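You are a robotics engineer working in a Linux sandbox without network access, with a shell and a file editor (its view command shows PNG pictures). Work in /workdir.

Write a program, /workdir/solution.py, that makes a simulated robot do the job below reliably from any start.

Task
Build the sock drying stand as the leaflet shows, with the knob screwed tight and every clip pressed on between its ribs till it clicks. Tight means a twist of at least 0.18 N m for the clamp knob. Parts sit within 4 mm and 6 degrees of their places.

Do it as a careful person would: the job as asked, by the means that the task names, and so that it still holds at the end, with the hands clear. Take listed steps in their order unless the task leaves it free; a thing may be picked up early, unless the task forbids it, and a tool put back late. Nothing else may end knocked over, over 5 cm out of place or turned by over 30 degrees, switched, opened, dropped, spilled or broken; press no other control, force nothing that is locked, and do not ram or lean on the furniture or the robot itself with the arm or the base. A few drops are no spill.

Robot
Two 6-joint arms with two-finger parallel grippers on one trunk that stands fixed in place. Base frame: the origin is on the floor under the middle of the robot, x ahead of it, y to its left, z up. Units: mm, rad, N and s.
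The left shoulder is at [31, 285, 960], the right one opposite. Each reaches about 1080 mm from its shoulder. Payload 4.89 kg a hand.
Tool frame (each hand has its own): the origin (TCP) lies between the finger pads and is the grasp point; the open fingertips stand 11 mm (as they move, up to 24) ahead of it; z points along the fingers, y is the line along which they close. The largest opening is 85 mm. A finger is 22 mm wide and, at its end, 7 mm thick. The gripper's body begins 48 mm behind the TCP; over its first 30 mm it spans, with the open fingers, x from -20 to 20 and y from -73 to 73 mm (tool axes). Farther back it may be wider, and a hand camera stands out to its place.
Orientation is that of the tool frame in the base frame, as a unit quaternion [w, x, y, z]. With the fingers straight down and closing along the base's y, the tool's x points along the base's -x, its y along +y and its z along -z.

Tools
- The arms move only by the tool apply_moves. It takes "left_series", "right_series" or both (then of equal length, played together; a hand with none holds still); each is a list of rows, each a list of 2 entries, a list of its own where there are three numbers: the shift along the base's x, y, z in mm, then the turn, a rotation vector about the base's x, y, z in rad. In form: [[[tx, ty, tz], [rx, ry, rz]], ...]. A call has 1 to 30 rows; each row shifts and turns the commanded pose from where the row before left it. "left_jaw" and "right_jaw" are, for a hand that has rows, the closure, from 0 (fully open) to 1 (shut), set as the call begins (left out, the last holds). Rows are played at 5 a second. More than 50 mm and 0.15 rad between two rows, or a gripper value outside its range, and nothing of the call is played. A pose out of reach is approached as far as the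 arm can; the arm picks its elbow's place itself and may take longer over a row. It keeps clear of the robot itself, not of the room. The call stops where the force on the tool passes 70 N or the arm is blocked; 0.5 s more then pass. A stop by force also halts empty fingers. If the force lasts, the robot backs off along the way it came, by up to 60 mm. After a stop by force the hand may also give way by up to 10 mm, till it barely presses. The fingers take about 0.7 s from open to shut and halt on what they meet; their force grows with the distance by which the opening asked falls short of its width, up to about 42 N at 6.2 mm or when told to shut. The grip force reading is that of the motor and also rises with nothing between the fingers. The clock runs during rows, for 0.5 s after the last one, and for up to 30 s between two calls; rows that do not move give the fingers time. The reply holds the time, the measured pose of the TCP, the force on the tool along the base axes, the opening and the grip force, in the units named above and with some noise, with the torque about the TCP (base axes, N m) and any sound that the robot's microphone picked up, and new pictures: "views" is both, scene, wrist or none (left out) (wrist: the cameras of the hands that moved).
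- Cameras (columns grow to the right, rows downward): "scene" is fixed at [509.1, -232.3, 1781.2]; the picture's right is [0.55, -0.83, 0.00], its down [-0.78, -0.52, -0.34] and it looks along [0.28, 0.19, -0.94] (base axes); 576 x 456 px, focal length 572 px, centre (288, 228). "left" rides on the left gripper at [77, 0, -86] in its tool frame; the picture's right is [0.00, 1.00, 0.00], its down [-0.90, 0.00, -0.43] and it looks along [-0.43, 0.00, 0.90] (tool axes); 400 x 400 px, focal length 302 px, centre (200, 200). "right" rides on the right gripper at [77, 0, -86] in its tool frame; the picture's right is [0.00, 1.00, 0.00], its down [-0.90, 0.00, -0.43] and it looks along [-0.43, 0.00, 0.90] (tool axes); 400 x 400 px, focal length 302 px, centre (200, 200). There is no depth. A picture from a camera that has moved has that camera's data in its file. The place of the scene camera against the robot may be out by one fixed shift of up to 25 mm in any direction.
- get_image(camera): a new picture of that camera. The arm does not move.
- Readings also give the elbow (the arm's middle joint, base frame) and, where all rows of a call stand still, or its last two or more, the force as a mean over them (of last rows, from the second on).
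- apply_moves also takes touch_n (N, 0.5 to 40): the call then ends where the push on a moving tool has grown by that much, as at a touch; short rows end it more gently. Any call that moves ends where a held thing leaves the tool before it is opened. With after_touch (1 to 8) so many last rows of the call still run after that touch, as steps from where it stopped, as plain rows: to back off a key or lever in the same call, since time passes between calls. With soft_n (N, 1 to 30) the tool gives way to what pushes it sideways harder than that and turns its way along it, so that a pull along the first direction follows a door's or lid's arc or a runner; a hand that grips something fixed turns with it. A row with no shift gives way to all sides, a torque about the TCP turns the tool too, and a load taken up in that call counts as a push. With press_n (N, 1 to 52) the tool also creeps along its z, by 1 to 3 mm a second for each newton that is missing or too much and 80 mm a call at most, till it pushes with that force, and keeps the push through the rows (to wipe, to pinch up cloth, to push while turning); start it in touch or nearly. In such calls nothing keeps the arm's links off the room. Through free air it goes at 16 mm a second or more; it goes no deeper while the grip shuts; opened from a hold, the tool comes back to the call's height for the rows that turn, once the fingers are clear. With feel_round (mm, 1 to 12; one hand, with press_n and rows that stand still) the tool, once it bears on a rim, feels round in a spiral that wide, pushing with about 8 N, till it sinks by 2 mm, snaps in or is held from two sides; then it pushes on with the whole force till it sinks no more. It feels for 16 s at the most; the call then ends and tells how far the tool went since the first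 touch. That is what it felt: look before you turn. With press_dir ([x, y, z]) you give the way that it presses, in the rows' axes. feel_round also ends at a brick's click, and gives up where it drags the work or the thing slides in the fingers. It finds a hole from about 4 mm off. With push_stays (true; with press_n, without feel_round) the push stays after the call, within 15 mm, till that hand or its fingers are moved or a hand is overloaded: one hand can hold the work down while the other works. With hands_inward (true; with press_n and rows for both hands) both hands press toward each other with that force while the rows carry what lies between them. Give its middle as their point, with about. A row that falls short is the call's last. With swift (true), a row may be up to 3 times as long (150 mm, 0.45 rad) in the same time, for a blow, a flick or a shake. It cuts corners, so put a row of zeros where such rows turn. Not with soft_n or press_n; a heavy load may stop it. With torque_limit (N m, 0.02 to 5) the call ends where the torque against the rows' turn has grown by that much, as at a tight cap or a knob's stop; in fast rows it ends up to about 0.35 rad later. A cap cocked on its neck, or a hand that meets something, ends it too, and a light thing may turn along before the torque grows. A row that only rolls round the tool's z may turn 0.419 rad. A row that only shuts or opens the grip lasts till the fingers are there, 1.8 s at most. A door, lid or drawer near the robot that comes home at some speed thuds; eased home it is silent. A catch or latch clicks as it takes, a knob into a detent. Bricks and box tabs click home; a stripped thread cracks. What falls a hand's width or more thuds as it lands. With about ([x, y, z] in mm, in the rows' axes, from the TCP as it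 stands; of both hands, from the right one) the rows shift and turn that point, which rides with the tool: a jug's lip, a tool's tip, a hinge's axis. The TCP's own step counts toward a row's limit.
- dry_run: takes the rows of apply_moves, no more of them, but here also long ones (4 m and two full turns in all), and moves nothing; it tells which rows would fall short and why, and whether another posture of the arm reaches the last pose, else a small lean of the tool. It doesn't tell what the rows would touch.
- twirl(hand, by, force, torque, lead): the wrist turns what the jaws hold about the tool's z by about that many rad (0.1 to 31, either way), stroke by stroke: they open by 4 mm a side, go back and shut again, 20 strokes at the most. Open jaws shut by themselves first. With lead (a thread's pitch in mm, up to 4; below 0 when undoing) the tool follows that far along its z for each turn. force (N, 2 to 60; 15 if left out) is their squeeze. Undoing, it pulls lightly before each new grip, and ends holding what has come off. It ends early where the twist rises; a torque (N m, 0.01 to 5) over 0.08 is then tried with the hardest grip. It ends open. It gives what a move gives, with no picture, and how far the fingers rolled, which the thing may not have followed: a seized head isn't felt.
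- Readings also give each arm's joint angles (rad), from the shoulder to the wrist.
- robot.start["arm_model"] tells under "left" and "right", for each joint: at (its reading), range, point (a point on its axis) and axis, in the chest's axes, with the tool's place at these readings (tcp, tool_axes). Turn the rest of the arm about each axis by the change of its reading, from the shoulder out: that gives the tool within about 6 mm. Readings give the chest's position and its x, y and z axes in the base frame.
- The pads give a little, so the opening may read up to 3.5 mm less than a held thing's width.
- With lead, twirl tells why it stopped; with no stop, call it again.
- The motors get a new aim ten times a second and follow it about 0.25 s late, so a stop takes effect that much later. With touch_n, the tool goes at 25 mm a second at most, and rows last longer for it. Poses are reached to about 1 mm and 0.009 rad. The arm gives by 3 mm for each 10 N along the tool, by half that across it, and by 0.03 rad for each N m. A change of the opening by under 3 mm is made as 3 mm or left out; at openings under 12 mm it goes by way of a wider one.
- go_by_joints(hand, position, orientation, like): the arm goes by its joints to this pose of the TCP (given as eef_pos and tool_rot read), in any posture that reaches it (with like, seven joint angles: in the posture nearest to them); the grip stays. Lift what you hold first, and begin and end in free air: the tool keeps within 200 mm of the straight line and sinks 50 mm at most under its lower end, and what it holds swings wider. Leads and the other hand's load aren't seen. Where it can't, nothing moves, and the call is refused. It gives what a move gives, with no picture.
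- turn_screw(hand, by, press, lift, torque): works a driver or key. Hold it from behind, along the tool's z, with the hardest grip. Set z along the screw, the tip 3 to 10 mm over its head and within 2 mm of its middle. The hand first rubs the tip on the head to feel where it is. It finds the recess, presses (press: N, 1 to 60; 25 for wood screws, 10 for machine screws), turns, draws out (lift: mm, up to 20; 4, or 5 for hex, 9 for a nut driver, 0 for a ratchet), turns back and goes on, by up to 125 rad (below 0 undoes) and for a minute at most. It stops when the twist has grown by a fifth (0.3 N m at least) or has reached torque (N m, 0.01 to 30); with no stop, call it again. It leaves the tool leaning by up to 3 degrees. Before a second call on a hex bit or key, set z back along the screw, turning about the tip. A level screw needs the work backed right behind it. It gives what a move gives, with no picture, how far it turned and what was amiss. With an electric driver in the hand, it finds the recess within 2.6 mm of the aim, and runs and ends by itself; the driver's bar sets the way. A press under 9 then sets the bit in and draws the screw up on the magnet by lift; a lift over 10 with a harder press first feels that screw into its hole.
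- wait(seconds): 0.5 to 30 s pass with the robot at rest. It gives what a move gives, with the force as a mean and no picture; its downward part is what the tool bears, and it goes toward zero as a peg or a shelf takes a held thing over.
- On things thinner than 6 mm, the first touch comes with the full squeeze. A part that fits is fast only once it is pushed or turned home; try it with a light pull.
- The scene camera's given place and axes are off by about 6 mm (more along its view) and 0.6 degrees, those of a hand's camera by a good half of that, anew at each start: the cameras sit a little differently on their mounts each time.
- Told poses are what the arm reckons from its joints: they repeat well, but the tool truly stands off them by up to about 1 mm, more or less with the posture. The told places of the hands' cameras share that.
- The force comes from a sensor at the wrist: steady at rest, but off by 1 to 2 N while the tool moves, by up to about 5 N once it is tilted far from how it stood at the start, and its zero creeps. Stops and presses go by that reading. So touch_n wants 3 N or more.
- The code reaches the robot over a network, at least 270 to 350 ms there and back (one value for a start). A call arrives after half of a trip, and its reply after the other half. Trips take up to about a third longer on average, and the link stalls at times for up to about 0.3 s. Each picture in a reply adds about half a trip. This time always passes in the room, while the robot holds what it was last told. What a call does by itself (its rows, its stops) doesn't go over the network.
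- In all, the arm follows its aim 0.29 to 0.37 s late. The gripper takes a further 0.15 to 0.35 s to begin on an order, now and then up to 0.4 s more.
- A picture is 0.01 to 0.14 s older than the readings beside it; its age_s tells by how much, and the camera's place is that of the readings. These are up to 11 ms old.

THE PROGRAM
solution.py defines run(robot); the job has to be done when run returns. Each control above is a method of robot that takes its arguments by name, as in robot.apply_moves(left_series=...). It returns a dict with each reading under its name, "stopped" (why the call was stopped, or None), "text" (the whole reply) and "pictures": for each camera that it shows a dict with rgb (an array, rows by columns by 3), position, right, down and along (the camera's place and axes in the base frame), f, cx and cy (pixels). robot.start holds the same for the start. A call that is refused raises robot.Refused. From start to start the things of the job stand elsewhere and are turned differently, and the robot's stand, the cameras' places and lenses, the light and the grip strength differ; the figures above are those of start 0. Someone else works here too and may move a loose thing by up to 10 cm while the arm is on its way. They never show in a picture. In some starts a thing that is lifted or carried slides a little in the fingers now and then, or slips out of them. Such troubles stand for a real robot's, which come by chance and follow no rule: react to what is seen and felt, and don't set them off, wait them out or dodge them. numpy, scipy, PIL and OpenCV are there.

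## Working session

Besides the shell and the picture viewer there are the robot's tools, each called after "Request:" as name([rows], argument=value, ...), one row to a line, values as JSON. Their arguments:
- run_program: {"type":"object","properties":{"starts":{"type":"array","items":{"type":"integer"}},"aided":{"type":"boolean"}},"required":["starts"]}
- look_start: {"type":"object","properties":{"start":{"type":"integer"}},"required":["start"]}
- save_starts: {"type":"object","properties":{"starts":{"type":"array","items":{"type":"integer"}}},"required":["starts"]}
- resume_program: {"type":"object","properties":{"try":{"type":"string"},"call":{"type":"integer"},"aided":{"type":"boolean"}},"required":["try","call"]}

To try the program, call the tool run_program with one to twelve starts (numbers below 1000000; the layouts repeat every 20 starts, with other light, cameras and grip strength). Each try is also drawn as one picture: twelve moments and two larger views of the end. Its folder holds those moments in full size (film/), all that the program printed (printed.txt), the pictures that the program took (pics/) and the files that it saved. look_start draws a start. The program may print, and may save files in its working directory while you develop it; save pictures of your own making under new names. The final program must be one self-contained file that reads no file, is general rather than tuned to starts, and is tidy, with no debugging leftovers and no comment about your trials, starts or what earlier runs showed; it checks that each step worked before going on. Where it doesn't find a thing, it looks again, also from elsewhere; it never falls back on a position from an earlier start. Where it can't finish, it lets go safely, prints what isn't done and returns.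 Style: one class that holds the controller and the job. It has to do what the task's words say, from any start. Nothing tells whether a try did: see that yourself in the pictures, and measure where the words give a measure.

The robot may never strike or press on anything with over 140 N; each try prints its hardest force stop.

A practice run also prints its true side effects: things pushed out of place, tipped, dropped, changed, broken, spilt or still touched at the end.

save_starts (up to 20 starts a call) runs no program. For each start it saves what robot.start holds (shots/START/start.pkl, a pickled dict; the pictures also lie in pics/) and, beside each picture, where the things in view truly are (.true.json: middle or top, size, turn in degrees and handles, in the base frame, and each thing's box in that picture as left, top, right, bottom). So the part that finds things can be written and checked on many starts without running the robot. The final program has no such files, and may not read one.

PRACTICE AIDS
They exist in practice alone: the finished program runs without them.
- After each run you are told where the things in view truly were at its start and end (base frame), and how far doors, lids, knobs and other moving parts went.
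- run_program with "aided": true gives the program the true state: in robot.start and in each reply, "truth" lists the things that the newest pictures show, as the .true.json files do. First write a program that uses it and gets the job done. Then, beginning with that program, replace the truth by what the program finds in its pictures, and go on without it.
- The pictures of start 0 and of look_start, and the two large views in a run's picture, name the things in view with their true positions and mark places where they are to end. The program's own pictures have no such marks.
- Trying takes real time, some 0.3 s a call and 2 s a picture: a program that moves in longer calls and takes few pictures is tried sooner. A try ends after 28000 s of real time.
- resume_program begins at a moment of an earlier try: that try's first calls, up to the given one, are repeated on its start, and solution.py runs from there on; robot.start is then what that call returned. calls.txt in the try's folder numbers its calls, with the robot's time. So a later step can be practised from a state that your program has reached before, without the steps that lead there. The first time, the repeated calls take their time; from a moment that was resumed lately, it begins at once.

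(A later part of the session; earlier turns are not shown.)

```bash
cd /workdir && cat src/d_job.py | head -520
```

```text
# ---------------------------------------------------------------------------- the job

FINGERS_DOWN = tool_axes(-Z, Y)
CAMERA = (77, 0, -86)      # where a hand's camera rides, in tool axes
MOST_STEPS, MOST_SETBACKS = 120, 30
TIGHT = 0.25               # the twist (N m) that the knob is given, with a margin over the 0.18 asked for
STIFFNESS = 1.7            # the push (N) for each mm that the hand is held back from its aim
SWING = 2.8                # how far the wrist rolls to either side in a stroke
NUDGES = [pose(8 * way) for way in drum(1, (0,), 6)]
TURNS = [pose(rotation=angle * Z) for angle in (-0.2, 0.2, -0.4, 0.4, -0.6, 0.6, -0.8)]
SLIDES = [pose((x, 0, z)) for x, z in ((0, 6), (5, 4), (-5, 4), (7, 0), (-7, 0))]
SWINGS = [pose((0, 0, z), angle * Y) for z, angle in ((0, 0.2), (0, -0.2), (14, 0), (0, 0.4), (0, -0.4))]


def by_cost(options):
    return sorted(options, key=lambda option: option[0])


def matches(result):
    return result.weakest > 0.3 and result.share + result.weakest > 0.9


def between_pads(arm):
    return arm.tool @ pose((fingertip(arm.opening) - 8) * Z)


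def station(arm, kind, at, grasp, things):
    """The poses in free air from which the open hand (back) and the laden one (above) reach a part's place."""
    tool = at @ grasp.pose
    back = way_out(arm, tool, -tool[:3, 2], 48, things + [make_thing(kind, at)], grasp.width + SLACK)
    for direction in () if back is None else (Z, -tool[:3, 2]):
        above = way_out(arm, tool, direction, 24, things, grasp.width, (kind, inverse(grasp.pose)))
        if above is not None:
            return Record(back=back, above=above)
    return None


def seat_station(arm, kind, at, grasp, things):
    """The same for a seat, which the part enters straight from above."""
    tool, where = at @ grasp.pose, SEATS[kind]
    over = shifted(tool, where.rise * Z)
    aside = where.aside * (1 + 2 * max(tool[2, 0], 0))    # the more, the more the camera leans over the part
    above = shifted(over, -aside * unit(tool[:3, 0] * (1, 1, 0)))
    joints = solve(arm, straight(tool, over, 15) + [above], SPARE)
    if np.isnan(joints).any() or clearance(body(arm, joints, grasp.width), things, arm.neighbour).min() < 1:
        return None
    back = way_out(arm, tool, -tool[:3, 2], 48, things + [make_thing(kind, at)], grasp.width + SLACK)
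    return None if back is None else Record(back=back, above=above)


class StandBuilder:
    """The controller and the job.  A step that fails raises RuntimeError, and the next one starts afresh."""

    def __init__(self, robot):
        self.robot = robot
        self.arms = [make_arm(robot.start, hand) for hand in HANDS]
        self.things, self.lost = [], []
        self.in_vain, self.shunned = [], []    # poses of hands and parts, and places, that have come to nothing
        self.area = self.site = self.foot = self.busy = None
        self.squared = self.tight = self.inspected = False
        self.setbacks, self.screwed = 0, 0.0
        self.random = np.random.default_rng(0)
        for arm in self.arms:    # each arm works with the other one parked
            arm.parked = pose((520, -450 * arm.mirror[1], 1050), FINGERS_DOWN)
            self.other(arm).neighbour = body(arm, solve(arm, arm.parked), 85)[0]
        self.read(robot.start)

    # ------------------------------------------------------------------------ what is known

    def read(self, reply):
        self.reply = reply
        for arm in self.arms:
            w, *xyz = reply[f"{arm.name}_tool_rot"]
            arm.tool = pose(reply[f"{arm.name}_eef_pos"], Rotation.from_quat([*xyz, w]).as_matrix())
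            arm.joints = np.delete(reply[f"{arm.name}_joint angles"], 2)
            arm.opening = reply[f"{arm.name}_opening"]
            if arm.part:
                arm.part.pose = arm.tool @ inverse(arm.grasp.pose)

    def other(self, arm):
        return without(self.arms, arm)[0]

    @staticmethod
    def spheres(arm):
        return body(arm, arm.joints, arm.opening)[0]

    def of_kind(self, *kinds):
        return [thing for thing in self.things if thing.kind in kinds]

    def loose(self, *kinds):
        return [thing for thing in self.of_kind(*kinds or SEATS) if not thing.base]

    def built(self, *kinds):
        return [thing for kind in kinds for thing in self.of_kind(kind) if thing.base]

    def borne_by(self, base):
        """A part with all that it bears."""
        return [base] + [part for thing in self.things if thing.base is base for part in self.borne_by(thing)]

    def displace(self, base, motion):
        for thing in self.borne_by(base):
            thing.pose = motion @ thing.pose

    def lose(self, *things):
        self.things = without(self.things, *things)
        self.lost = without(self.lost, *things) + list(things)

    def doubt(self, point, radius):
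        self.lose(*[part for part in self.loose() if distance_to(part, [point])[0] < radius])

    def whim(self):
        """A random cost that grows with the setbacks, so that what has failed is tried another way."""
        return self.random.random() * min(self.setbacks, 4) * 0.5

    # ------------------------------------------------------------------------ moving

    def move(self, arm, tools=(), opening=None, still=1, look=False, **options):
        """Takes a hand through poses, one a row.  Gives its camera's view at the end, if asked to look."""
        tools = [arm.tool, *tools]
        tools = tools[1:] + tools[-1:] * still
        if opening is not None:
            options[f"{arm.name}_jaw"] = float(np.clip(1 - opening / 85, 0, 1))
        while tools:
            batch, tools = tools[:MOST_ROWS], tools[MOST_ROWS:]
            options[f"{arm.name}_series"] = [[(end - start)[:3, 3].tolist(), turn_between(start, end).round(6).tolist()]
                                             for start, end in zip([arm.tool, *batch], batch)]
            self.read(self.robot.apply_moves(views="wrist" if look and not tools else "none", **options))
            if arm.part and arm.part.kind in CLIPS:
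                arm.part.clicked |= any(sound in self.reply["text"] for sound in ("snap", "click"))
            if arm.part and (arm.opening < arm.grasp.width - 5 or "left the tool" in (self.reply["stopped"] or "")):
                part, arm.part = arm.part, None
                self.lose(part)
                raise RuntimeError(f"the {part.kind} slipped out of the hand")
            if self.reply["stopped"]:
                if not options.keys() & {"touch_n", "torque_limit", "press_n"}:
                    raise RuntimeError(self.reply["stopped"])
                break
        if look:
            return make_view(self.reply["pictures"][arm.name], arm.tool, arm.opening, arm.mount, arm.tint)
        return None

    def feel_along(self, arm, *tools, step=5.0):
        """Goes slowly by straight ways till a touch.  Gives how far short of the last pose it stopped."""
        way = [at for start, end in zip([arm.tool, *tools], tools) for at in straight(start, end, step)]
        self.move(arm, way, touch_n=4.5)
        return norm((arm.tool - tools[-1])[:3, 3])

    def travel(self, arm, tool, opening=None, lead=None, look=True):
        """Goes through free air to a pose, first straight to lead if that is given."""
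        start, end = arm.joints if lead is None else solve(arm, lead), solve(arm, tool)
        load = arm.part and (arm.part.kind, inverse(arm.grasp.pose))
        find_way = functools.partial(
            route, arm, start, end, without(self.things, arm.part), self.spheres(self.other(arm)),
            arm.opening if opening is None else (arm.opening, opening), load, load and self.area[0][0])
        way = not np.isnan([start, end]).any() and (find_way(FREE) or not load and find_way(FREE / 3))
        if not way:
            raise RuntimeError("there is no free way for the hand")
        view = self.move(arm, ([] if lead is None else straight(arm.tool, lead, 25)) + way, opening, 2 * look, look)
        if look and rows_needed([arm.tool, tool])[0] > 0.3:
            raise RuntimeError("the hand fell short")
        return view

    def back_off(self, arm, upward=False):
        """Takes a hand into free air: by choice up if it holds a part, else back along its fingers."""
        load = arm.part and (arm.part.kind, inverse(arm.grasp.pose))
        things, other = without(self.things, arm.part), self.spheres(self.other(arm))
        here = body(arm, arm.joints, arm.opening if load else ANY_OPENING, load)
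        if clearance(here, things, other, CRUISE)[0] < FREE / 2:
            ways = (Z, -arm.tool[:3, 2])[::1 if load or upward else -1]
            ends = [way_out(arm, arm.tool, way, 24, things, arm.opening, load, other, 0) for way in ways]
            self.feel_along(arm, next((end for end in ends if end is not None), shifted(arm.tool, 60 * ways[0])))

    def park(self, arm):
        if norm((arm.tool - arm.parked)[:3, 3]) > 30:
            self.travel(arm, arm.parked, look=False)

    def use(self, arm):
        self.park(self.other(arm))
        self.busy = arm

    # ------------------------------------------------------------------------ looking

    def survey(self):
        """Looks over the table with both hands, finds where their cameras truly sit, and finds the things."""
        views = []
        for arm, stops in zip(self.arms, ((120, 320, 520), (-70, -260, -450))):
            own = [self.travel(arm, pose((768, y, 1076), turn(0.11 * Y) @ FINGERS_DOWN), 85) for y in stops]
            errors = [error for error, share in map(mount_error, own) if share > 0.6]
            arm.mount = np.median(errors, 0) if errors else arm.mount
            arm.tint = np.median([view.tint for view in own], 0)
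            for view in own:
                view.eye += view.gripper.pose[:3, :3] @ arm.mount
            views += own
        self.things = list(filter(None, [find_leaflet(views)]))
        for kind, count in COUNTS.items():
            found = find(views, kind, self.things, count)
            self.things += found
            if kind != "batten":
                self.lost += [make_thing(kind, pose((850, 0, TABLE))) for _ in range(count - len(found))]
        corners = np.vstack([(800, 0, 0)]
                            + [placed(thing.pose, thing.shape.corners) for thing in self.of_kind(*COUNTS)])
        self.area = corners[:, :2].min(0), corners[:, :2].max(0)
        self.things.append(make_thing("wall", pose((max(self.area[1][1], 520) + 290) * Y)))    # it may stand that near
        self.foot = next(thing for thing in self.things + self.lost if thing.kind == "foot")
        self.lose(self.foot)    # its socket's heading shows only from nearer by

    def look_at(self, point, distance, arms=None, drawback=lambda eye: 0):
        """A view of a point by whichever open hand gets to point at it most easily."""
        options = []
        for arm, tilt, swing, further in itertools.product(
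                arms or self.arms, (0, 0.3, 0.6, 0.9), (0, 0.35, -0.35), (0, 80, 160)):
            outward = unit((point - arm.base) * (1, 1, 0))
            lean = turn(tilt * np.cross(outward, Z) + swing * outward)
            place = point + (distance + further) * lean[:, 2]
            tools = [pose(place, lean @ turn(k * QUARTER / 2 * Z) @ FINGERS_DOWN) for k in range(8)]
            for tool, joints in zip(tools, solve(arm, tools, SPARE)):
                if not np.isnan(joints[0]):
                    cost = (3 * (tilt + abs(swing)) + further / 40 + (arm is not self.busy)
                            + apart(point, arm.base) / 300 + np.abs(joints - arm.joints).max() / 2
                            + drawback(placed(tool, CAMERA)) + 2 * self.whim())
                    options.append((cost, arm, tool, joints))
        for _, arm, tool, joints in by_cost(options):
            if clearance(body(arm, joints, ANY_OPENING), self.things, arm.neighbour, CRUISE)[0] > FREE:
                self.use(arm)
                return self.travel(arm, tool, 85)
        return None

    def second_look(self, first, part):
        """The pose of a part after a look from another side: from one alone, its ways of resting look alike."""
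        point, lengthwise = middle_of(part), part.pose[:3, part.shape.half.argmax()]

        def sameness(eye):
            return 12 * ramp(norm(np.cross(unit(eye - point) - unit(first.eye - point), lengthwise)), 0.6, 0.1)

        view = self.look_at(point, 150, drawback=sameness)
        found = find([view, first], part.kind, self.things, 1, point, self.in_vain) if view else []
        return next((other.pose for other in found if apart(middle_of(other), point) < 60), part.pose)

    def search(self):
        """Finds a lost thing: where it was last, and then over the whole table."""
        wanted = min(self.lost, key=lambda thing: list(COUNTS).index(thing.kind))
        if wanted.kind in SEATS and self.found_seated(wanted):
            return
        last, distance = middle_of(wanted), 130 if wanted.kind == "foot" else 210
        sweep = [np.array([x, y, TABLE]) for x in (700, 950) for y in range(-500, 700, 220)]
        stops = [(np.append(last[:2], TABLE + 12), distance)]
        stops += [(point, 280) for point in sorted(sweep, key=lambda point: apart(point, last))]
        closer_looks = 4
        while stops:
            point, far = stops.pop(0)
            view = self.look_at(point, far)
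            if not view:
                continue
            for batten in self.of_kind("batten"):    # it may have been nudged
                if fit(view, [batten], [view.gripper], SEEN_BEFORE).count > 100:
                    self.refit(view, batten, ON_TABLE, starts=NUDGES)
            self.lose(*[part for part in self.loose() if self.shows_gone(view, part)])
            for thing in sorted(self.lost, key=lambda thing: thing is not wanted):
                for found in find([view], thing.kind, self.things, 1, point, self.in_vain):
                    if apart(middle_of(found), point) < 80 and (far == distance or thing.kind != "foot"):
                        self.restore(thing, found.pose if thing is self.foot else self.second_look(view, found))
                    elif thing is wanted and closer_looks:
                        closer_looks -= 1
                        stops.insert(0, (middle_of(found), distance))
            if len(without(self.lost, wanted)) == len(self.lost):
                return
        self.setbacks += MOST_SETBACKS // 3
        raise RuntimeError(f"the {wanted.kind} is nowhere to be seen")

    def found_seated(self, part):
        """Whether a part that was lost close to a free seat turns out to sit in it."""
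        seats = [(norm((option.pose - part.pose)[:3, 3]), option) for option in self.free_seats(part.kind)
                 if option.base.base or option.base is self.foot]
        for way, option in by_cost(seats)[:1]:
            view = way < 70 and self.look_at(placed(option.pose, part.shape.middle), 170)
            if view and self.see_stand(view):
< truncated lines 279-285 >
    def restore(self, thing, at):
        if thing is self.foot:    # it looks alike in four turns, and what it bears goes with it
            at = at @ pose(rotation=round((heading_of(thing.pose) - heading_of(at)) / QUARTER) * QUARTER * Z)
            self.squared = False
        self.displace(thing, at @ inverse(thing.pose))
        self.lost = without(self.lost, thing)
        self.things.append(thing)

    def refit(self, view, thing, spread, frame=None, starts=(), hiding=()):
        """Fits a thing, with all that it bears, to a view, and moves it there if it matches."""
        group = self.borne_by(thing)
        result = best_fit(view, group, [view.gripper, *hiding, *without(self.things, *group)], spread, frame, starts)
        if matches(result):
            self.displace(thing, result.motion)
        return result

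    def see_lying(self, view, part, spread=ON_TABLE):
        """Makes sure that a part lies where it is thought to, and learns just where."""
        if not matches(self.refit(view, part, spread, starts=NUDGES)):
            self.in_vain.append(part.pose)
            self.lose(part)
            raise RuntimeError(f"the {part.kind} is not where it was")

    def shows_gone(self, view, thing):
        """Whether a view shows that a thing is not where it is thought to be."""
        result = fit(view, [thing], [view.gripper, *without(self.things, thing)], SEEN_BEFORE)
        return result.count > 40 and result.share < 0.3

    def see_socket(self, arm):
        """Learns where the foot's socket is for this hand; the held pole will hide it."""
        socket = placed(self.foot.pose, 44 * Z)
        view = self.look_at(socket, 70, [arm])
        if view:
            self.see_lying(view, self.foot, SQUARED)
        if apart(socket, self.foot.pose[:3, 3]) > 7:
            self.squared = False
            raise RuntimeError("the foot has moved")

    def see_held(self, view, arm, suspect=False):
        """Learns how a part sits between the fingers.  Unless that is suspected, a slide has to show clearly."""
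        part, pads = arm.part, between_pads(arm)
        others = [view.gripper, *without(self.things, part)]
        result = fit(view, [part], others, AS_GRASPED, pads)
        for spread, starts in ((SLID, SLIDES), (SWUNG, SWINGS)):
            if suspect or spread is SLID or not matches(result):
                rival = best_fit(view, [part], others, spread, pads, starts)
                if rival.share > max(result.share + (0.02 if suspect else 0.1), 0.75 * (spread is SWUNG)):
                    result = rival
        if matches(result):
            part.pose = result.motion @ part.pose
            arm.grasp.pose = inverse(part.pose) @ arm.tool

    def see_stand(self, view):
        """Learns how the stand's parts lean and turn in their play.  Tells whether it is there at all."""
        built = self.built(*PLAY)
        if not built:
            return not self.shows_gone(view, self.foot)
        shares = []
        for part in built:
            height, play = PLAY[part.kind]
            if self.tight and part.kind != "pole":
                play = (*play[:3], 1e-3, 1e-3, play[5])
            elif len(built) == 1:    # a bare pole hardly shows its heading
                play = (*play[:5], 0.008)
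            shares.append(self.refit(view, part, play, part.pose @ pose(height * Z)).share)
        return max(shares) > 0.5 or matches(self.refit(view, self.foot, ON_TABLE, self.foot.pose, NUDGES + TURNS))

    def fit_seated(self, view, part):
        spread = (1, 1, 1, 0.01, 0.02, 0.4 if part.kind == "knob" else 0.02)
        return fit(view, [part], [view.gripper, *without(self.things, part)], spread, part.pose)

    def shows_seated(self, view, part):
        """Whether a view shows a part in its seat, or at least nothing else where it would show."""
        result = self.fit_seated(view, part)
        return result.share > 0.38 or result.count < 20

    # ------------------------------------------------------------------------ planning

    def picks(self, part, at, arms=None):
        """The (cost, arm, grasp, joints) of a part's grasps that are in reach."""
        support = support_under(placed(at, part.shape.middle), without(self.things, part))
        options = [grasp for grasp in grasps(part.kind, at, TABLE + (SUPPORTS[support.kind] if support else 0))
                   if part is self.foot or repeats(at @ grasp.pose, self.in_vain) < 2]
        return [(grasp.cost + 0.7 * (arm is not self.busy) + 0.15 * np.abs(joints - arm.joints).max()
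                 + 4 * ramp(joints[2], 0.45, 0.1) + 3 * repeats(at @ grasp.pose, self.in_vain) + self.whim(),
                 arm, grasp, joints)
                for arm in arms or self.arms if options
                for grasp, joints in zip(options, solve(arm, [at @ grasp.pose for grasp in options], STRETCHED))
                if not np.isnan(joints[0])]

    def free_seats(self, kind):
        """The seats that a kind has yet to fill; those that balance the stand cost less."""
        centre = self.foot.pose[:3, 3]
        taken = [part.pose[:3, 3] for part in self.built(kind)]
        seats = [Record(base=base, place=place, pose=seat_pose(kind, base, place))
                 for base in self.of_kind(SEATS[kind].base) for place in SEATS[kind].poses]
        for option in seats:
            offset = option.pose[:3, 3] - centre
            option.cost = apart(offset, sum(centre - point for point in taken)) / max(apart(offset, 0), 20)
        return [option for option in seats if all(apart(option.pose[:3, 3], point) > 12 for point in taken)]

    def seatings(self, seats, arm, grasp, start):
        """The (cost, seat) of those seats that a grasp brings into reach."""
        tools = np.array([option.pose @ grasp.pose for option in seats])
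        return [(option.cost + 2 * (1 + tool[2, 2]) + 0.3 * np.abs(joints - start).max() + self.whim(), option)
                for option, tool, joints in zip(seats, tools, solve(arm, tools, SPARE)) if not np.isnan(joints[0])]

    def plan_direct(self, part, at):
        """One grasp that takes a part from a pose into a seat."""
        seats, things, blocked = self.free_seats(part.kind), without(self.things, part), []
        options = [(cost + more, arm, grasp, option) for cost, arm, grasp, joints in self.picks(part, at) if grasp.final
                   for more, option in self.seatings(seats, arm, grasp, joints)]
        for cost, arm, grasp, option in by_cost(options):
            if (arm.name, id(grasp)) in blocked:
                continue
            if not station(arm, part.kind, at, grasp, things):
                blocked.append((arm.name, id(grasp)))
            elif seat_station(arm, part.kind, option.pose, grasp, things):
                return Record(cost=cost, part=part, arm=arm, grasp=grasp, meeting=None, seat=option)
        return None

    def plan_handover(self, part, at):
        """A grasp, and a place in the air where the other hand takes the part over to seat it."""
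        kind, seats, things = part.kind, self.free_seats(part.kind), without(self.things, part)
        places = box((740, 810), range(-300, 301, 100), (870, 960, 1070))
        costs = ((places[:, 2] - 870) / 150 + apart(places, at[:3, 3]) / 400
                 + ramp(apart(places, self.site[:3, 3]), 200, 100))
        takes = [(grasp.cost, taker, grasp, option) for taker in self.arms for grasp in grasps(kind, np.eye(4), -np.inf)
                 if grasp.final for option in itertools.islice(
                     (option for _, option in by_cost(self.seatings(seats, taker, grasp, taker.joints))
                      if seat_station(taker, kind, option.pose, grasp, things)), 1)]
        pairs = [(cost + more, giver, grasp, taker, take, option) for cost, giver, grasp, _ in self.picks(part, at)
                 for more, taker, take, option in takes if taker is not giver]
        for cost, giver, grasp, taker, take, option in by_cost(pairs):
            meetings = self.meetings(kind, giver, grasp, taker, take, places, costs, things)
            if hands_fit(grasp, take) and station(giver, kind, at, grasp, things):
                for meeting in meetings:
                    return Record(cost=cost, part=part, arm=giver, grasp=grasp, meeting=meeting, take=take, seat=option)
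        return None

    @staticmethod
    def meetings(kind, giver, grasp, taker, take, places, costs, things):
        """Free poses of a part at which the two hands hold it from above, each from its own side."""
        first, second = grasp.pose[:3, 2], take.pose[:3, 2]
        upright = tool_axes(-Z, giver.mirror[1] * Y) @ tool_axes(unit(first + second), unit(first - second)).T
        headings = (0, 0.35, -0.35, 0.7, -0.7)
        poses = np.array([pose(place - rotation @ SHAPES[kind].middle, rotation) for heading in headings
                          for rotation in [turn(heading * Z) @ upright] for place in places])
        giving, taking = solve(giver, poses @ grasp.pose, 2 * SPARE), solve(taker, poses @ take.pose, 2 * SPARE)
        costs = np.add.outer(np.abs(headings), costs).ravel() + 0 * (giving + taking)[:, 0]
        for k in np.argsort(costs)[:min(60, np.isfinite(costs).sum())]:
            held = things + [make_thing(kind, poses[k])]
            givers, takers = body(giver, giving[k], grasp.width), body(taker, taking[k], take.width)
            if clearance(np.hstack([givers, takers]), things, None, CRUISE)[0] > 2 * FREE and all(
                    way_out(arm, tool, -tool[:3, 2], 48, held, width + SLACK, None, other[0]) is not None
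                    for arm, tool, width, other in ((giver, poses[k] @ grasp.pose, grasp.width, takers),
                                                    (taker, poses[k] @ take.pose, take.width, givers))):
                yield poses[k]

    def awkwardness(self, points):
        """What it costs to have a part at these points: far off, near the table's front, or near the stand."""
        reach = np.min([apart(points, arm.base) for arm in self.arms], 0)
        return (5 * ramp(reach, 760, 1060) + 2 * ramp(points[..., 0] - self.area[0][0], 140, 40)
                + 12 * ramp(apart(points, self.site[:3, 3]), 250, 50))

    def free_spots(self, part, arm):
        """The (cost, point) of roomy places among the parts, near this one and in easy reach of an arm."""
        low, high = self.area
        points = box(np.arange(low[0] + 40, high[0] - 40, 15), np.arange(low[1] + 30, high[1] - 30, 15), (TABLE + 8,))
        room = np.min([distance_to(thing, points) for thing in without(self.things, part)] + [self.off_track(points)]
                      + [apart(points, point) - 30 for point in self.shunned], 0)
        costs = (3 * ramp(room, part.shape.radius + 50, 20) + self.awkwardness(points)
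                 + apart(points, middle_of(part)) / 400 + 6 * ramp(apart(points, arm.base), 820, 980))
        costs[room < 25] = np.inf
        spots = []
        while len(spots) < 24 and costs.min() < np.inf:
            spots.append((costs.min() + self.whim(), points[costs.argmin()] * (1, 1, 0)))
            costs[apart(points, spots[-1][1]) < 40] = np.inf
        return spots

    def set_down_poses(self, part, arm):
        """The costs and poses in which an arm may set a part down; a held one at worst just as it hangs."""
        rests = [(3 * rank, way.poses[0]) for rank, way in SET_DOWN[part.kind]]
        rests += [(15, lying(part.kind, part.pose[:3, :3]))] * (arm.part is part)
        targets = [(cost + more, shifted(pose(rotation=k * 30 * DEGREE * Z) @ at, point))
                   for cost, point in self.free_spots(part, arm) for more, at in rests for k in range(12)]
        return np.array([cost for cost, _ in targets]), np.array([at for _, at in targets]).reshape(-1, 4, 4)

    def plan_set_down(self, part, picks, suits=None):
        """One of these grasps, and a place on the table for the part that suits what is to follow."""
        kind, things = part.kind, without(self.things, part)
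        future = things + finished_stand(self.site)
        targets = {arm.name: self.set_down_poses(part, arm) for arm in self.arms if any(arm is p[1] for p in picks)}
        options = []
        for cost, arm, grasp, start in picks:
            costs, poses = targets[arm.name]
            tools = poses @ grasp.pose
            costs = costs + 3 * (1 + tools[:, 2, 2]) + 0.3 * np.abs(solve(arm, tools, SPARE) - start).max(1)
            usable = np.nonzero(np.isfinite(costs) & (tools[:, 2, 2] < -0.45))[0]
            if len(usable) and (arm.part or station(arm, kind, part.pose, grasp, things)):
                options += [(cost + costs[k], arm, grasp, poses[k]) for k in usable]
        refused = set()
        for cost, arm, grasp, at in by_cost(options)[:1500]:
            corners = placed(at, part.shape.corners)[:, :2]
            if at.tobytes() in refused or (corners < self.area[0]).any() or (corners > self.area[1]).any():
                continue
            points = placed(at, part_points(kind))
            if min([distance_to(thing, points).min() for thing in things] + [self.off_track(points).min()]) < 10:
                refused.add(at.tobytes())
            elif station(arm, kind, at, grasp, future):
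                if not suits or suits(part, at):
                    return Record(cost=cost, part=part, arm=arm, grasp=grasp, meeting=None, seat=None, spot=at)
                refused.add(at.tobytes())
        return None

    def plan_rake(self, part, suits=None):
        """A way to draw a part that no grasp gets at to where one may, or to a place that is sure to suit."""
        things, middle = without(self.things, part), middle_of(part)
        options = [(hook.cost + apart(middle, arm.base) / 50 + 3 * self.awkwardness(middle + length * hook.pull)
                    - length / 50 + self.whim(), arm, hook, length)
                   for arm in self.arms for hook in hooks(part, arm.base) if hook.whole or not suits
                   for length in (45, 75, 110)]
        for cost, arm, hook, length in by_cost(options):
            tool, shifts = part.pose @ hook.pose, np.linspace(0, length * hook.pull, 8)
            joints = solve(arm, [shifted(tool, shift) for shift in shifts], STRETCHED)
            points = hook.points + shifts[:, None]
            if np.isnan(joints).any() or repeats(tool, self.in_vain) or points[-1, :, 0].min() < self.area[0][0]:
                continue
            gaps = np.min([distance_to(thing, points.reshape(-1, 3)) for thing in things], 0).reshape(8, -1).min(1)
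            if gaps.min() > min(gaps[0], 0) - 1 and clearance(body(arm, joints, 0), things).min() > 2:
                back = way_out(arm, tool, -tool[:3, 2], 48, self.things, 0)
                if back is not None and (not suits or suits(part, shifted(part.pose, 0.85 * shifts[-1]))):
                    return Record(cost=cost, part=part, arm=arm, hook=hook, back=back, shift=shifts[-1])
        return None
```

```bash
cd /workdir && sed -n 520,981p src/d_job.py
```

```text
        return None

    def plan(self, kind):
        """The next move towards seating a part of this kind, by the simplest means that there is."""
        def one_step_left(part, at):
            return self.plan_direct(part, at) or (kind == "arm" and self.plan_handover(part, at))

        def within_grasp(part, at):
            return any(station(arm, kind, at, grasp, without(self.things, part))
                       for _, arm, grasp, _ in by_cost(self.picks(part, at)))

        parts = self.loose(kind)
        neighbours = [thing for thing in without(self.loose(), *parts)
                      if any(distance_to(thing, [middle_of(part)])[0] < 110 for part in parts)]
        means = ((parts, lambda part: self.plan_direct(part, part.pose)),
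                 (parts * (kind == "arm"), lambda part: self.plan_handover(part, part.pose)),
                 (parts, lambda part: self.plan_set_down(part, self.picks(part, part.pose), one_step_left)),
                 (parts * (kind != "arm"), lambda part: self.plan_handover(part, part.pose)),
                 (parts, lambda part: self.plan_set_down(part, self.picks(part, part.pose))),
                 (parts, lambda part: self.plan_rake(part, within_grasp)),
                 ([part for part in parts if not self.picks(part, part.pose)], self.plan_rake),
                 (neighbours, lambda part: self.plan_set_down(part, self.picks(part, part.pose))),
                 (parts, self.plan_rake))
        for candidates, planner in means:
            plans = list(filter(None, map(planner, candidates)))
            if plans:
                return min(plans, key=lambda plan: plan.cost)
        self.lose(*parts)
        raise RuntimeError(f"no hand can get at the {kind}")

    def off_track(self, points, site=None):
        """How far points lie from the track along which the foot has yet to slide."""
        start, end = self.foot.pose[:3, 3], (self.site if site is None else site)[:3, 3]
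        return np.min([apart(points, point) for point in np.linspace(start, end, 12)], 0) - 85

    def choose_site(self):
        """Picks a place for the stand that both hands reach all round, with the fewest parts to clear away."""
        foot = self.foot.pose
        outlines = [(thing.kind in SEATS, placed(thing.pose, part_points(thing.kind)))
                    for thing in without(self.things, self.foot)]
        options = []
        for point in box(np.arange(0, 101, 15) + max(self.area[0][0] + 75, 715), np.arange(-90, 61, 15), (TABLE,)):
            cost = max(apart(point, arm.base) - 810 + 30 * arm.mirror[1] for arm in self.arms) / 20
            for movable, points in outlines:
                track = self.off_track(points, pose(point)).min()
                cost += max(track < 12, ramp(apart(points.mean(0), point), 210, 130)) if movable else 20 * (track < 15)
            options.append((cost, point))
        _, point = by_cost(options)[0]
        turned = (SITE_HEADING - heading_of(foot) + QUARTER / 2) % QUARTER - QUARTER / 2
        self.site = pose(point, (heading_of(foot) + turned) * Z)

    def out_of_the_way(self, part, at):
        """Whether a part in this pose is off the foot's track, and can be taken from beside the stand."""
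        if self.off_track(placed(at, part_points(part.kind))).min() < 10:
            return False
        fixed = finished_stand(self.site) + self.of_kind("leaflet", "batten", "wall")
        return (part.kind in ("pole", "hub") or apart(placed(at, part.shape.middle), self.site[:3, 3]) > 260
                or any(station(arm, part.kind, at, grasp, fixed)
                       for _, arm, grasp, _ in by_cost(self.picks(part, at)) if grasp.final or grasp.cost < 1.3))

    # ------------------------------------------------------------------------ handling

    def reach_in(self, arm, part, tool):
        """Lines the hand up behind a pose at a part and feels its way there.  Gives where it began."""
        behind = shifted(tool, -tool[:3, 2] * norm((tool - arm.tool)[:3, 3]))
        if np.isnan(solve(arm, [behind, tool])).any():
            raise RuntimeError(f"the {part.kind} lies out of reach")
        self.feel_along(arm, behind, tool)
        return behind

    def take(self, arm, part, grasp):
        """From a pose behind it, closes the fingers on a part."""
        tool = part.pose @ grasp.pose
        behind = self.reach_in(arm, part, tool)
        if norm((arm.tool - tool)[:3, 3]) < 3:
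            self.move(arm, opening=0)
            least, most = dict(foot=(-3.5, 7), arm=(-1.3, 1.3)).get(part.kind, (-3.5, 2.5))
            if least < arm.opening - grasp.width < most:
                offset = (inverse(tool) @ arm.tool)[:3, 3] * (1, 0, 1)
                arm.part, arm.grasp = part, Record(pose=grasp.pose @ pose(offset), width=grasp.width)
                part.clicked = False
                return
            self.in_vain.append(part.pose)
            self.move(arm, opening=grasp.width + SLACK)
        self.in_vain.append(tool)
        self.move(arm, straight(arm.tool, behind, 25))
        if not self.other(arm).part:
            self.doubt(tool[:3, 3], 45)
            self.lose(part)
        raise RuntimeError(f"the fingers did not get the {part.kind}")

    def release(self, arm):
        """Lets go and draws back along the fingers.  Gives the view from there."""
        opening, arm.part = arm.grasp.width + SLACK, None
        direction = -arm.tool[:3, 2]
        back = way_out(arm, arm.tool, direction, 48, self.things, opening, None, self.spheres(self.other(arm)), 0)
        way = straight(arm.tool, shifted(arm.tool, 60 * direction) if back is None else back, 20)
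        self.move(arm, opening=opening)
        return self.move(arm, way, still=2, look=True)

    def carry_out(self, plan):
        """Picks a part up, hands it over if need be, and seats it or sets it down."""
        arm, part = plan.arm, plan.part
        if part.kind == "pole" and plan.seat:
            self.see_socket(arm if plan.meeting is None else self.other(arm))
        stops = station(arm, part.kind, part.pose, plan.grasp, without(self.things, part))
        if not stops:
            raise RuntimeError(f"the way to the {part.kind} is barred")
        self.use(arm)
        before = part.pose
        self.see_lying(self.travel(arm, stops.back, plan.grasp.width + SLACK), part)
        if rows_needed([before, part.pose])[0] > 0.2:
            stops = station(arm, part.kind, part.pose, plan.grasp, without(self.things, part))
            if not stops:
                return
        self.take(arm, part, plan.grasp)
        lead = stops.above
        if plan.meeting is not None:
            arm, lead = self.hand_over(arm, plan, lead), None
        if plan.seat:
            self.seat_part(arm, plan.seat, lead)
        else:
            self.set_down(arm, plan.spot, lead)

    def rake(self, plan):
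        arm, part = plan.arm, plan.part
        self.use(arm)
        self.see_lying(self.travel(arm, plan.back, 0), part)
        tool = part.pose @ plan.hook.pose
        self.reach_in(arm, part, tool)
        self.feel_along(arm, shifted(arm.tool, plan.shift))
        self.in_vain.append(tool)    # unless the part has gone along, and so needs another hook anyway
        self.displace(part, pose((arm.tool - tool)[:3, 3] * (0.7, 0.7, 0)))
        self.lose(part)
        self.back_off(arm, upward=True)

    def hand_over(self, giver, plan, lead):
        """Passes a part to the other hand, and gives that hand."""
        part, taker = giver.part, self.other(giver)
        self.see_held(self.travel(giver, plan.meeting @ giver.grasp.pose, lead=lead), giver)
        tool, opening = part.pose @ plan.take.pose, plan.take.width + SLACK
        back = way_out(taker, tool, -tool[:3, 2], 48, self.things, opening, None, self.spheres(giver), 0)
        if back is None:
            raise RuntimeError("the hands cannot meet")
        view = self.travel(taker, back, opening)
        if giver.opening < giver.grasp.width - 5:
            giver.part = None
            self.lose(part)
            raise RuntimeError(f"the {part.kind} slipped out of the hand")
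        hiding = [Record(shape=gripper_shape(round(giver.opening)), pose=giver.tool)]
        if not matches(self.refit(view, part, OFFERED, part.pose, hiding=hiding)):
            self.refit(view, part, SWUNG, between_pads(giver), SLIDES + SWINGS, hiding)
        giver.grasp.pose = inverse(part.pose) @ giver.tool
        self.take(taker, part, plan.take)
        self.release(giver)
        self.use(taker)
        return taker

    def set_down(self, arm, at, lead=None):
        part = arm.part
        stops = station(arm, part.kind, at, arm.grasp, without(self.things, part))
        rise = (stops.above - at @ arm.grasp.pose)[:3, 3] if stops else 70 * Z
        self.see_held(self.travel(arm, shifted(at @ arm.grasp.pose, rise), lead=lead), arm)
        tool = at @ arm.grasp.pose
        if self.feel_along(arm, shifted(tool, rise), shifted(tool, -3 * Z)) > 12 and len(self.shunned) < 8:
            self.shunned.append(at[:3, 3])
            self.move(arm, straight(arm.tool, shifted(tool, rise), 25))
            self.lose(*[thing for thing in without(self.loose(), part) if distance_to(thing, [at[:3, 3]])[0] < 80])
            raise RuntimeError(f"something lies where the {part.kind} was to go")
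        view = self.release(arm)
        part.pose = at
        self.see_lying(view, part)

    def seat_part(self, arm, option, lead):
        """Puts the held part into its seat, lets go, and looks whether it sits there."""
        part, where = arm.part, SEATS[arm.part.kind]
        for again in (False, True):
            at = seat_pose(part.kind, option.base, option.place)
            stops = seat_station(arm, part.kind, at, arm.grasp, without(self.things, part))
            if not stops:
                raise RuntimeError(f"the {part.kind} sits askew in the hand")
            view = self.travel(arm, stops.above, lead=lead)
            self.see_held(view, arm, again)
            if not self.see_stand(view):
                self.lose(self.foot)
                raise RuntimeError("the stand is not where it was")
            tool, lead = seat_pose(part.kind, option.base, option.place) @ arm.grasp.pose, None
            if rows_needed([at @ arm.grasp.pose, tool])[0] > 0.8:    # the stand has shifted
                continue
            if self.push_home(arm, tool, again) and (part.kind not in CLIPS or self.click_on(arm, option.base)):
                break
            self.ease_off(arm)
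            lead = shifted(arm.tool, ((tool - arm.tool)[2, 3] + where.entry + 14) * Z)
            if self.feel_along(arm, lead) > 14 + where.rim * (part.kind in CLIPS):
                break    # a light pull does not lift it, so it may be home after all
        else:
            self.squared = False
            raise RuntimeError(f"the {part.kind} does not go into its seat")
        view = self.release(arm)
        part.pose, part.base = option.base.pose @ option.place, option.base
        self.see_stand(view)
        if not (part.clicked or self.shows_seated(view, part)):
            part.base = None
            self.lose(part)
            raise RuntimeError(f"the {part.kind} did not stay in its seat")

    def push_home(self, arm, tool, widely):
        """Lowers the held part into its seat.  Tells whether it went all the way.

        Each time that it meets the rim instead, it is tried where the seat then most likely is.
        """
        kind, where, start = arm.part.kind, SEATS[arm.part.kind], (tool @ inverse(arm.grasp.pose))[:3, 3]
        offsets, odds = search_odds(tool, (0.1, 2) if kind in CLIPS else (2.6, 2.4) if widely else (1.7, 1.1))
        allowed, rim, spot = 3.5 if kind == "knob" else 7, where.rim, tool
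        self.move(arm, straight(arm.tool, shifted(tool, (where.entry + 6) * Z), 15), still=2)
        self.feel_along(arm, shifted(tool, (rim + 2) * Z), step=4)
        rows = []
        for _ in range(int(14 / where.window ** 2) + 2):
            height = (arm.tool - tool)[2, 3]
            if rows or height > rim + 4:
                window = where.window if height < where.rim + 10 else 2.5
                odds *= 1 - 0.8 * np.exp(-(apart(offsets, arm.part.pose[:3, 3] - start) / window) ** 2)
                spot = shifted(tool, offsets.reshape(-1, 3)[cv2.GaussianBlur(odds, (0, 0), 2.8 * window).argmax()])
                rim = max(rim, height) if height < where.rim + 10 else rim
                height = max(rim, height) + 4
                rows = [shifted(arm.tool, (height - (arm.tool - tool)[2, 3]) * Z), shifted(spot, height * Z)]
            heights = *np.arange(height, height - 8, -1.5), *np.arange(height - 9, -7, -3)
            rows += [shifted(spot, z * Z) for z in heights]
            self.move(arm, rows, touch_n=4.5)
            if (arm.tool - tool)[2, 3] < rim - 4:
                if (arm.tool - tool)[2, 3] > allowed + rim - where.rim and kind not in CLIPS:
                    self.press(arm, 12)
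                    self.move(arm)
                return (arm.tool - tool)[2, 3] < allowed + rim - where.rim or kind in CLIPS
        return False

    def press(self, arm, force):
        if not arm.part.clicked:
            self.move(arm, still=5, press_n=force, press_dir=[0, 0, -1])

    def ease_off(self, arm, lift=0.0):
        """Takes the push off the held part, and lifts it by so much."""
        push = max(self.reply[f"{arm.name}_contact_force"][2], 0)
        self.move(arm, [shifted(arm.tool, (push / STIFFNESS + lift) * Z)])

    def click_on(self, arm, base):
        """Presses the held clip on.  Without a click it may stand on a rib, so it is tried beside that place.

        The push leans the stand over in its play, which takes the slot outward; it is sought there first.
        """
        clip, origin, outward = arm.part, arm.tool[:3, 3], base.pose[:3, 0]
        lean = 5.4 if clip.kind == "yellow" else 2.2
        self.press(arm, 20)
        for force, nudge in itertools.product((20, 32), lean + 2.2 * np.array([0, -1, 1, -2, -3, -4])):
            if not clip.clicked:
                self.ease_off(arm, 3)
            if not clip.clicked:
                self.move(arm, [shifted(arm.tool, (origin + nudge * outward - arm.tool[:3, 3]) * (1, 1, 0))])
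                self.press(arm, force)
        return clip.clicked

    def slide_foot(self):
        """Draws the foot by its socket to the stand's site, and works it square between the fingers."""
        foot = self.foot
        things = without(self.things, foot)
        for _, arm, grasp, _ in by_cost(self.picks(foot, foot.pose)):
            start, end = foot.pose @ grasp.pose, self.site @ grasp.pose
            joints, opening = solve(arm, straight(start, end, 20), SPARE), grasp.width + SLACK
            back = way_out(arm, start, -start[:3, 2], 72, self.things, opening)
            if (back is not None and np.isfinite(joints).all()
                    and clearance(body(arm, joints, opening), things).min() > 5):
                break
        else:
            raise RuntimeError("no hand can slide the foot")
        self.use(arm)
        self.see_lying(self.travel(arm, back, opening), foot)
        self.take(arm, foot, grasp)
        end = self.site @ arm.grasp.pose
        self.move(arm, straight(arm.tool, end, 14))
        for _ in range(3):
            self.move(arm, [end @ pose(y * Y) for y in (5, 10, 10, 3, -3, -10, -10, -5, 0)], still=2)
            if arm.opening < grasp.width + 0.4:
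                break
        self.squared = arm.opening < grasp.width + 0.9 or self.setbacks > 3
        view = self.release(arm)
        foot.pose = pose(foot.pose[:3, 3] * (1, 1, 0) + TABLE * Z, heading_of(foot.pose) * Z)
        if not self.squared:
            raise RuntimeError("the foot sits askew in the hand")
        self.see_lying(view, foot, SQUARED)

    def tighten(self):
        """Screws the knob down stroke by stroke, till it resists with the twist that is wanted."""
        knob = self.of_kind("knob")[0]
        arm = min(self.arms, key=lambda arm: apart(arm.base, knob.pose[:3, 3]) - 30 * (arm is self.busy))
        grasp = next(grasp for grasp in grasps("knob", np.eye(4), -np.inf) if grasp.final)
        tools = [pose(knob.pose[:3, 3] + 4.5 * Z, k * QUARTER * Z) @ grasp.pose for k in range(4)]
        tool, joints = min(zip(tools, solve(arm, tools)), key=lambda pair: np.nan_to_num(abs(pair[1][5]), nan=9))
        tool, opening = tool @ pose(rotation=(-SWING - arm.mirror[1] * joints[5]) * Z), grasp.width + SLACK
        self.use(arm)
        self.travel(arm, shifted(tool, 45 * Z), opening, look=False)
        if self.feel_along(arm, tool) > 3:
            raise RuntimeError("the fingers do not get round the knob")
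        for _ in range(10):
            idle = self.reply[f"{arm.name}_wrist_torque"][2]
            self.move(arm, opening=0)
            if abs(arm.opening - grasp.width) > 6:
                break
            sink = -Z * min(PITCH * SWING / np.pi, (inverse(knob.base.pose) @ knob.pose)[2, 3] - 216)
            tool, knob.pose = shifted(tool, sink), shifted(knob.pose, sink)
            self.tight = self.stroke(arm, tool, idle)
            if self.tight:
                self.unwind(arm, tool, idle)
                break
            self.move(arm, opening=opening)
            self.roll(arm, tool, -2 * SWING, ROW_ROLL)
        arm.grasp = grasp
        view = self.release(arm)
        if not self.tight:
            raise RuntimeError("the knob does not get tight")
        self.square_up(knob)
        self.see_stand(view)

    def roll(self, arm, tool, by, step, **options):
        """Rolls the wrist, at most to the end of a stroke that began at tool.  Gives how far it went."""
        start = arm.mirror[1] * arm.joints[5]
        end = np.clip(start + by, -SWING, SWING)
        angles = np.linspace(start, end, int(abs(end - start) / step + 0.999) + 1) + SWING
        self.move(arm, [tool @ pose(rotation=angle * Z) for angle in angles], **options)
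        return arm.mirror[1] * arm.joints[5] - start

    def stroke(self, arm, tool, idle):
        """Turns the gripped knob by one stroke, in small steps near the thread's end or after a stop.

        Tells whether it then holds the twist, with the hand at rest.
        """
        twist, small_steps = 0.0, 0
        for _ in range(45):
            if arm.mirror[1] * arm.joints[5] > SWING - 0.1:
                break
            free_run, before = 2 * np.pi * THREAD / PITCH - 1.5 - self.screwed, twist
            gently = small_steps > 0 or twist > 0.1 or free_run < 0.3
            if gently:
                self.screwed += self.roll(arm, tool, 0.13 if twist > 0.05 else 0.26, 0.13, still=2)
            else:
                self.screwed += self.roll(arm, tool, free_run, ROW_ROLL, torque_limit=TIGHT)
            twist = self.reply[f"{arm.name}_wrist_torque"][2] - idle
            if gently and self.screwed > 25 and (twist > TIGHT or 0.21 < twist < before + 0.02):
                return True
            small_steps = 2 if self.reply["stopped"] else small_steps - 1
        return False

    def unwind(self, arm, tool, idle):
        """The twist has turned the pole in its socket's play.  Turns it back, but only till it first resists."""
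        for _ in range(5):
            self.roll(arm, tool, -0.016, ROW_ROLL, still=2)
            if self.reply[f"{arm.name}_wrist_torque"][2] - idle < -0.025:
                break

    def square_up(self, knob):
        """The tight knob has pressed the hub and the arms level."""
        for part in self.built(*PLAY):
            height = PLAY[part.kind][0]
            level = pose(placed(part.pose, height * Z) - height * Z, heading_of(part.pose) * Z)
            self.displace(part, level @ inverse(part.pose))
        knob.pose = knob.base.pose @ pose(216 * Z)

    def inspect(self):
        """Looks the finished stand over from above; a clip that is gone has to be found again."""
        view = self.look_at(middle_of(self.of_kind("hub")[0]), 250)
        if view and self.see_stand(view):
            for clip in self.of_kind(*CLIPS):
                if not self.shows_seated(view, clip):
                    clip.base = None
                    self.lose(clip)
        self.inspected = not self.lost

    # ------------------------------------------------------------------------ the course of the job

    def step(self):
        """Does the next thing that is due.  Tells whether there was any."""
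        holder = next((arm for arm in self.arms if arm.part), None)
        due = [kind for kind in SEATS if self.loose(kind)]
        if self.area is None:
            self.survey()
        elif holder:
            self.put_away(holder)
        elif self.lost:
            self.search()
        elif self.site is None:
            self.choose_site()
        elif "pole" in due and self.clear_site():
            pass
        elif not self.tight and set(due) <= set(CLIPS):
            self.tighten()
        elif due:
            plan = self.plan(due[0])
            (self.rake if hasattr(plan, "hook") else self.carry_out)(plan)
        elif not self.inspected:
            self.inspect()
        else:
            return False
        return True

    def clear_site(self):
        """Moves one part out of the way, or else the foot to its site.  Tells whether there was need."""
        parts = [part for part in self.loose() if not self.out_of_the_way(part, part.pose)]
        plans = [self.plan_set_down(part, self.picks(part, part.pose), self.out_of_the_way) for part in parts]
        if any(plans):
            self.carry_out(min(filter(None, plans), key=lambda plan: plan.cost))
            return True
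        if not self.squared or apart(self.foot.pose[:3, 3], self.site[:3, 3]) > 10:
            self.slide_foot()
            return True
        return False

    def put_away(self, arm):
        """Frees a hand of the part that a setback has left in it."""
        plan = arm.part is not self.foot and self.plan_set_down(arm.part, [(0, arm, arm.grasp, arm.joints)])
        if plan:
            self.use(arm)
            self.set_down(arm, plan.spot)
            self.lose(plan.part)    # it may have been mistaken, so it is looked at afresh
        else:
            self.let_go(arm)

    def let_go(self, arm):
        """Lowers a held part till something bears it, and opens the hand."""
        part = arm.part
        self.feel_along(arm, shifted(arm.tool, (TABLE - 3 - placed(part.pose, part.shape.corners)[:, 2].min()) * Z))
        self.release(arm)
        self.lose(part)

    def attempt(self, action, *arguments):
        """Gives an action's result, or counts a setback and gives True."""
        try:
            return action(*arguments)
        except Exception as trouble:
            print(f"Setback: {trouble}.")
            self.setbacks += 1
            return True

    def build(self):
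        for _ in range(MOST_STEPS):
            setbacks = self.setbacks
            if not self.attempt(self.step) or self.setbacks >= MOST_SETBACKS:
                break
            for arm in self.arms * (self.setbacks > setbacks):
                self.attempt(self.back_off, arm)
        for arm in self.arms:
            for action in (self.put_away, self.let_go):
                if arm.part:
                    self.attempt(action, arm)
            self.attempt(self.back_off, arm)
            self.attempt(self.park, arm)
        undone = [f"{missing} x {kind}" for kind in SEATS
                  if (missing := COUNTS[kind] - len(self.built(kind)))]
        undone += ["the knob is not tight"] * (not self.tight)
        print("Not done: " + ", ".join(undone) + "." if undone else "The stand is built.")


def run(robot):
    StandBuilder(robot).build()
```

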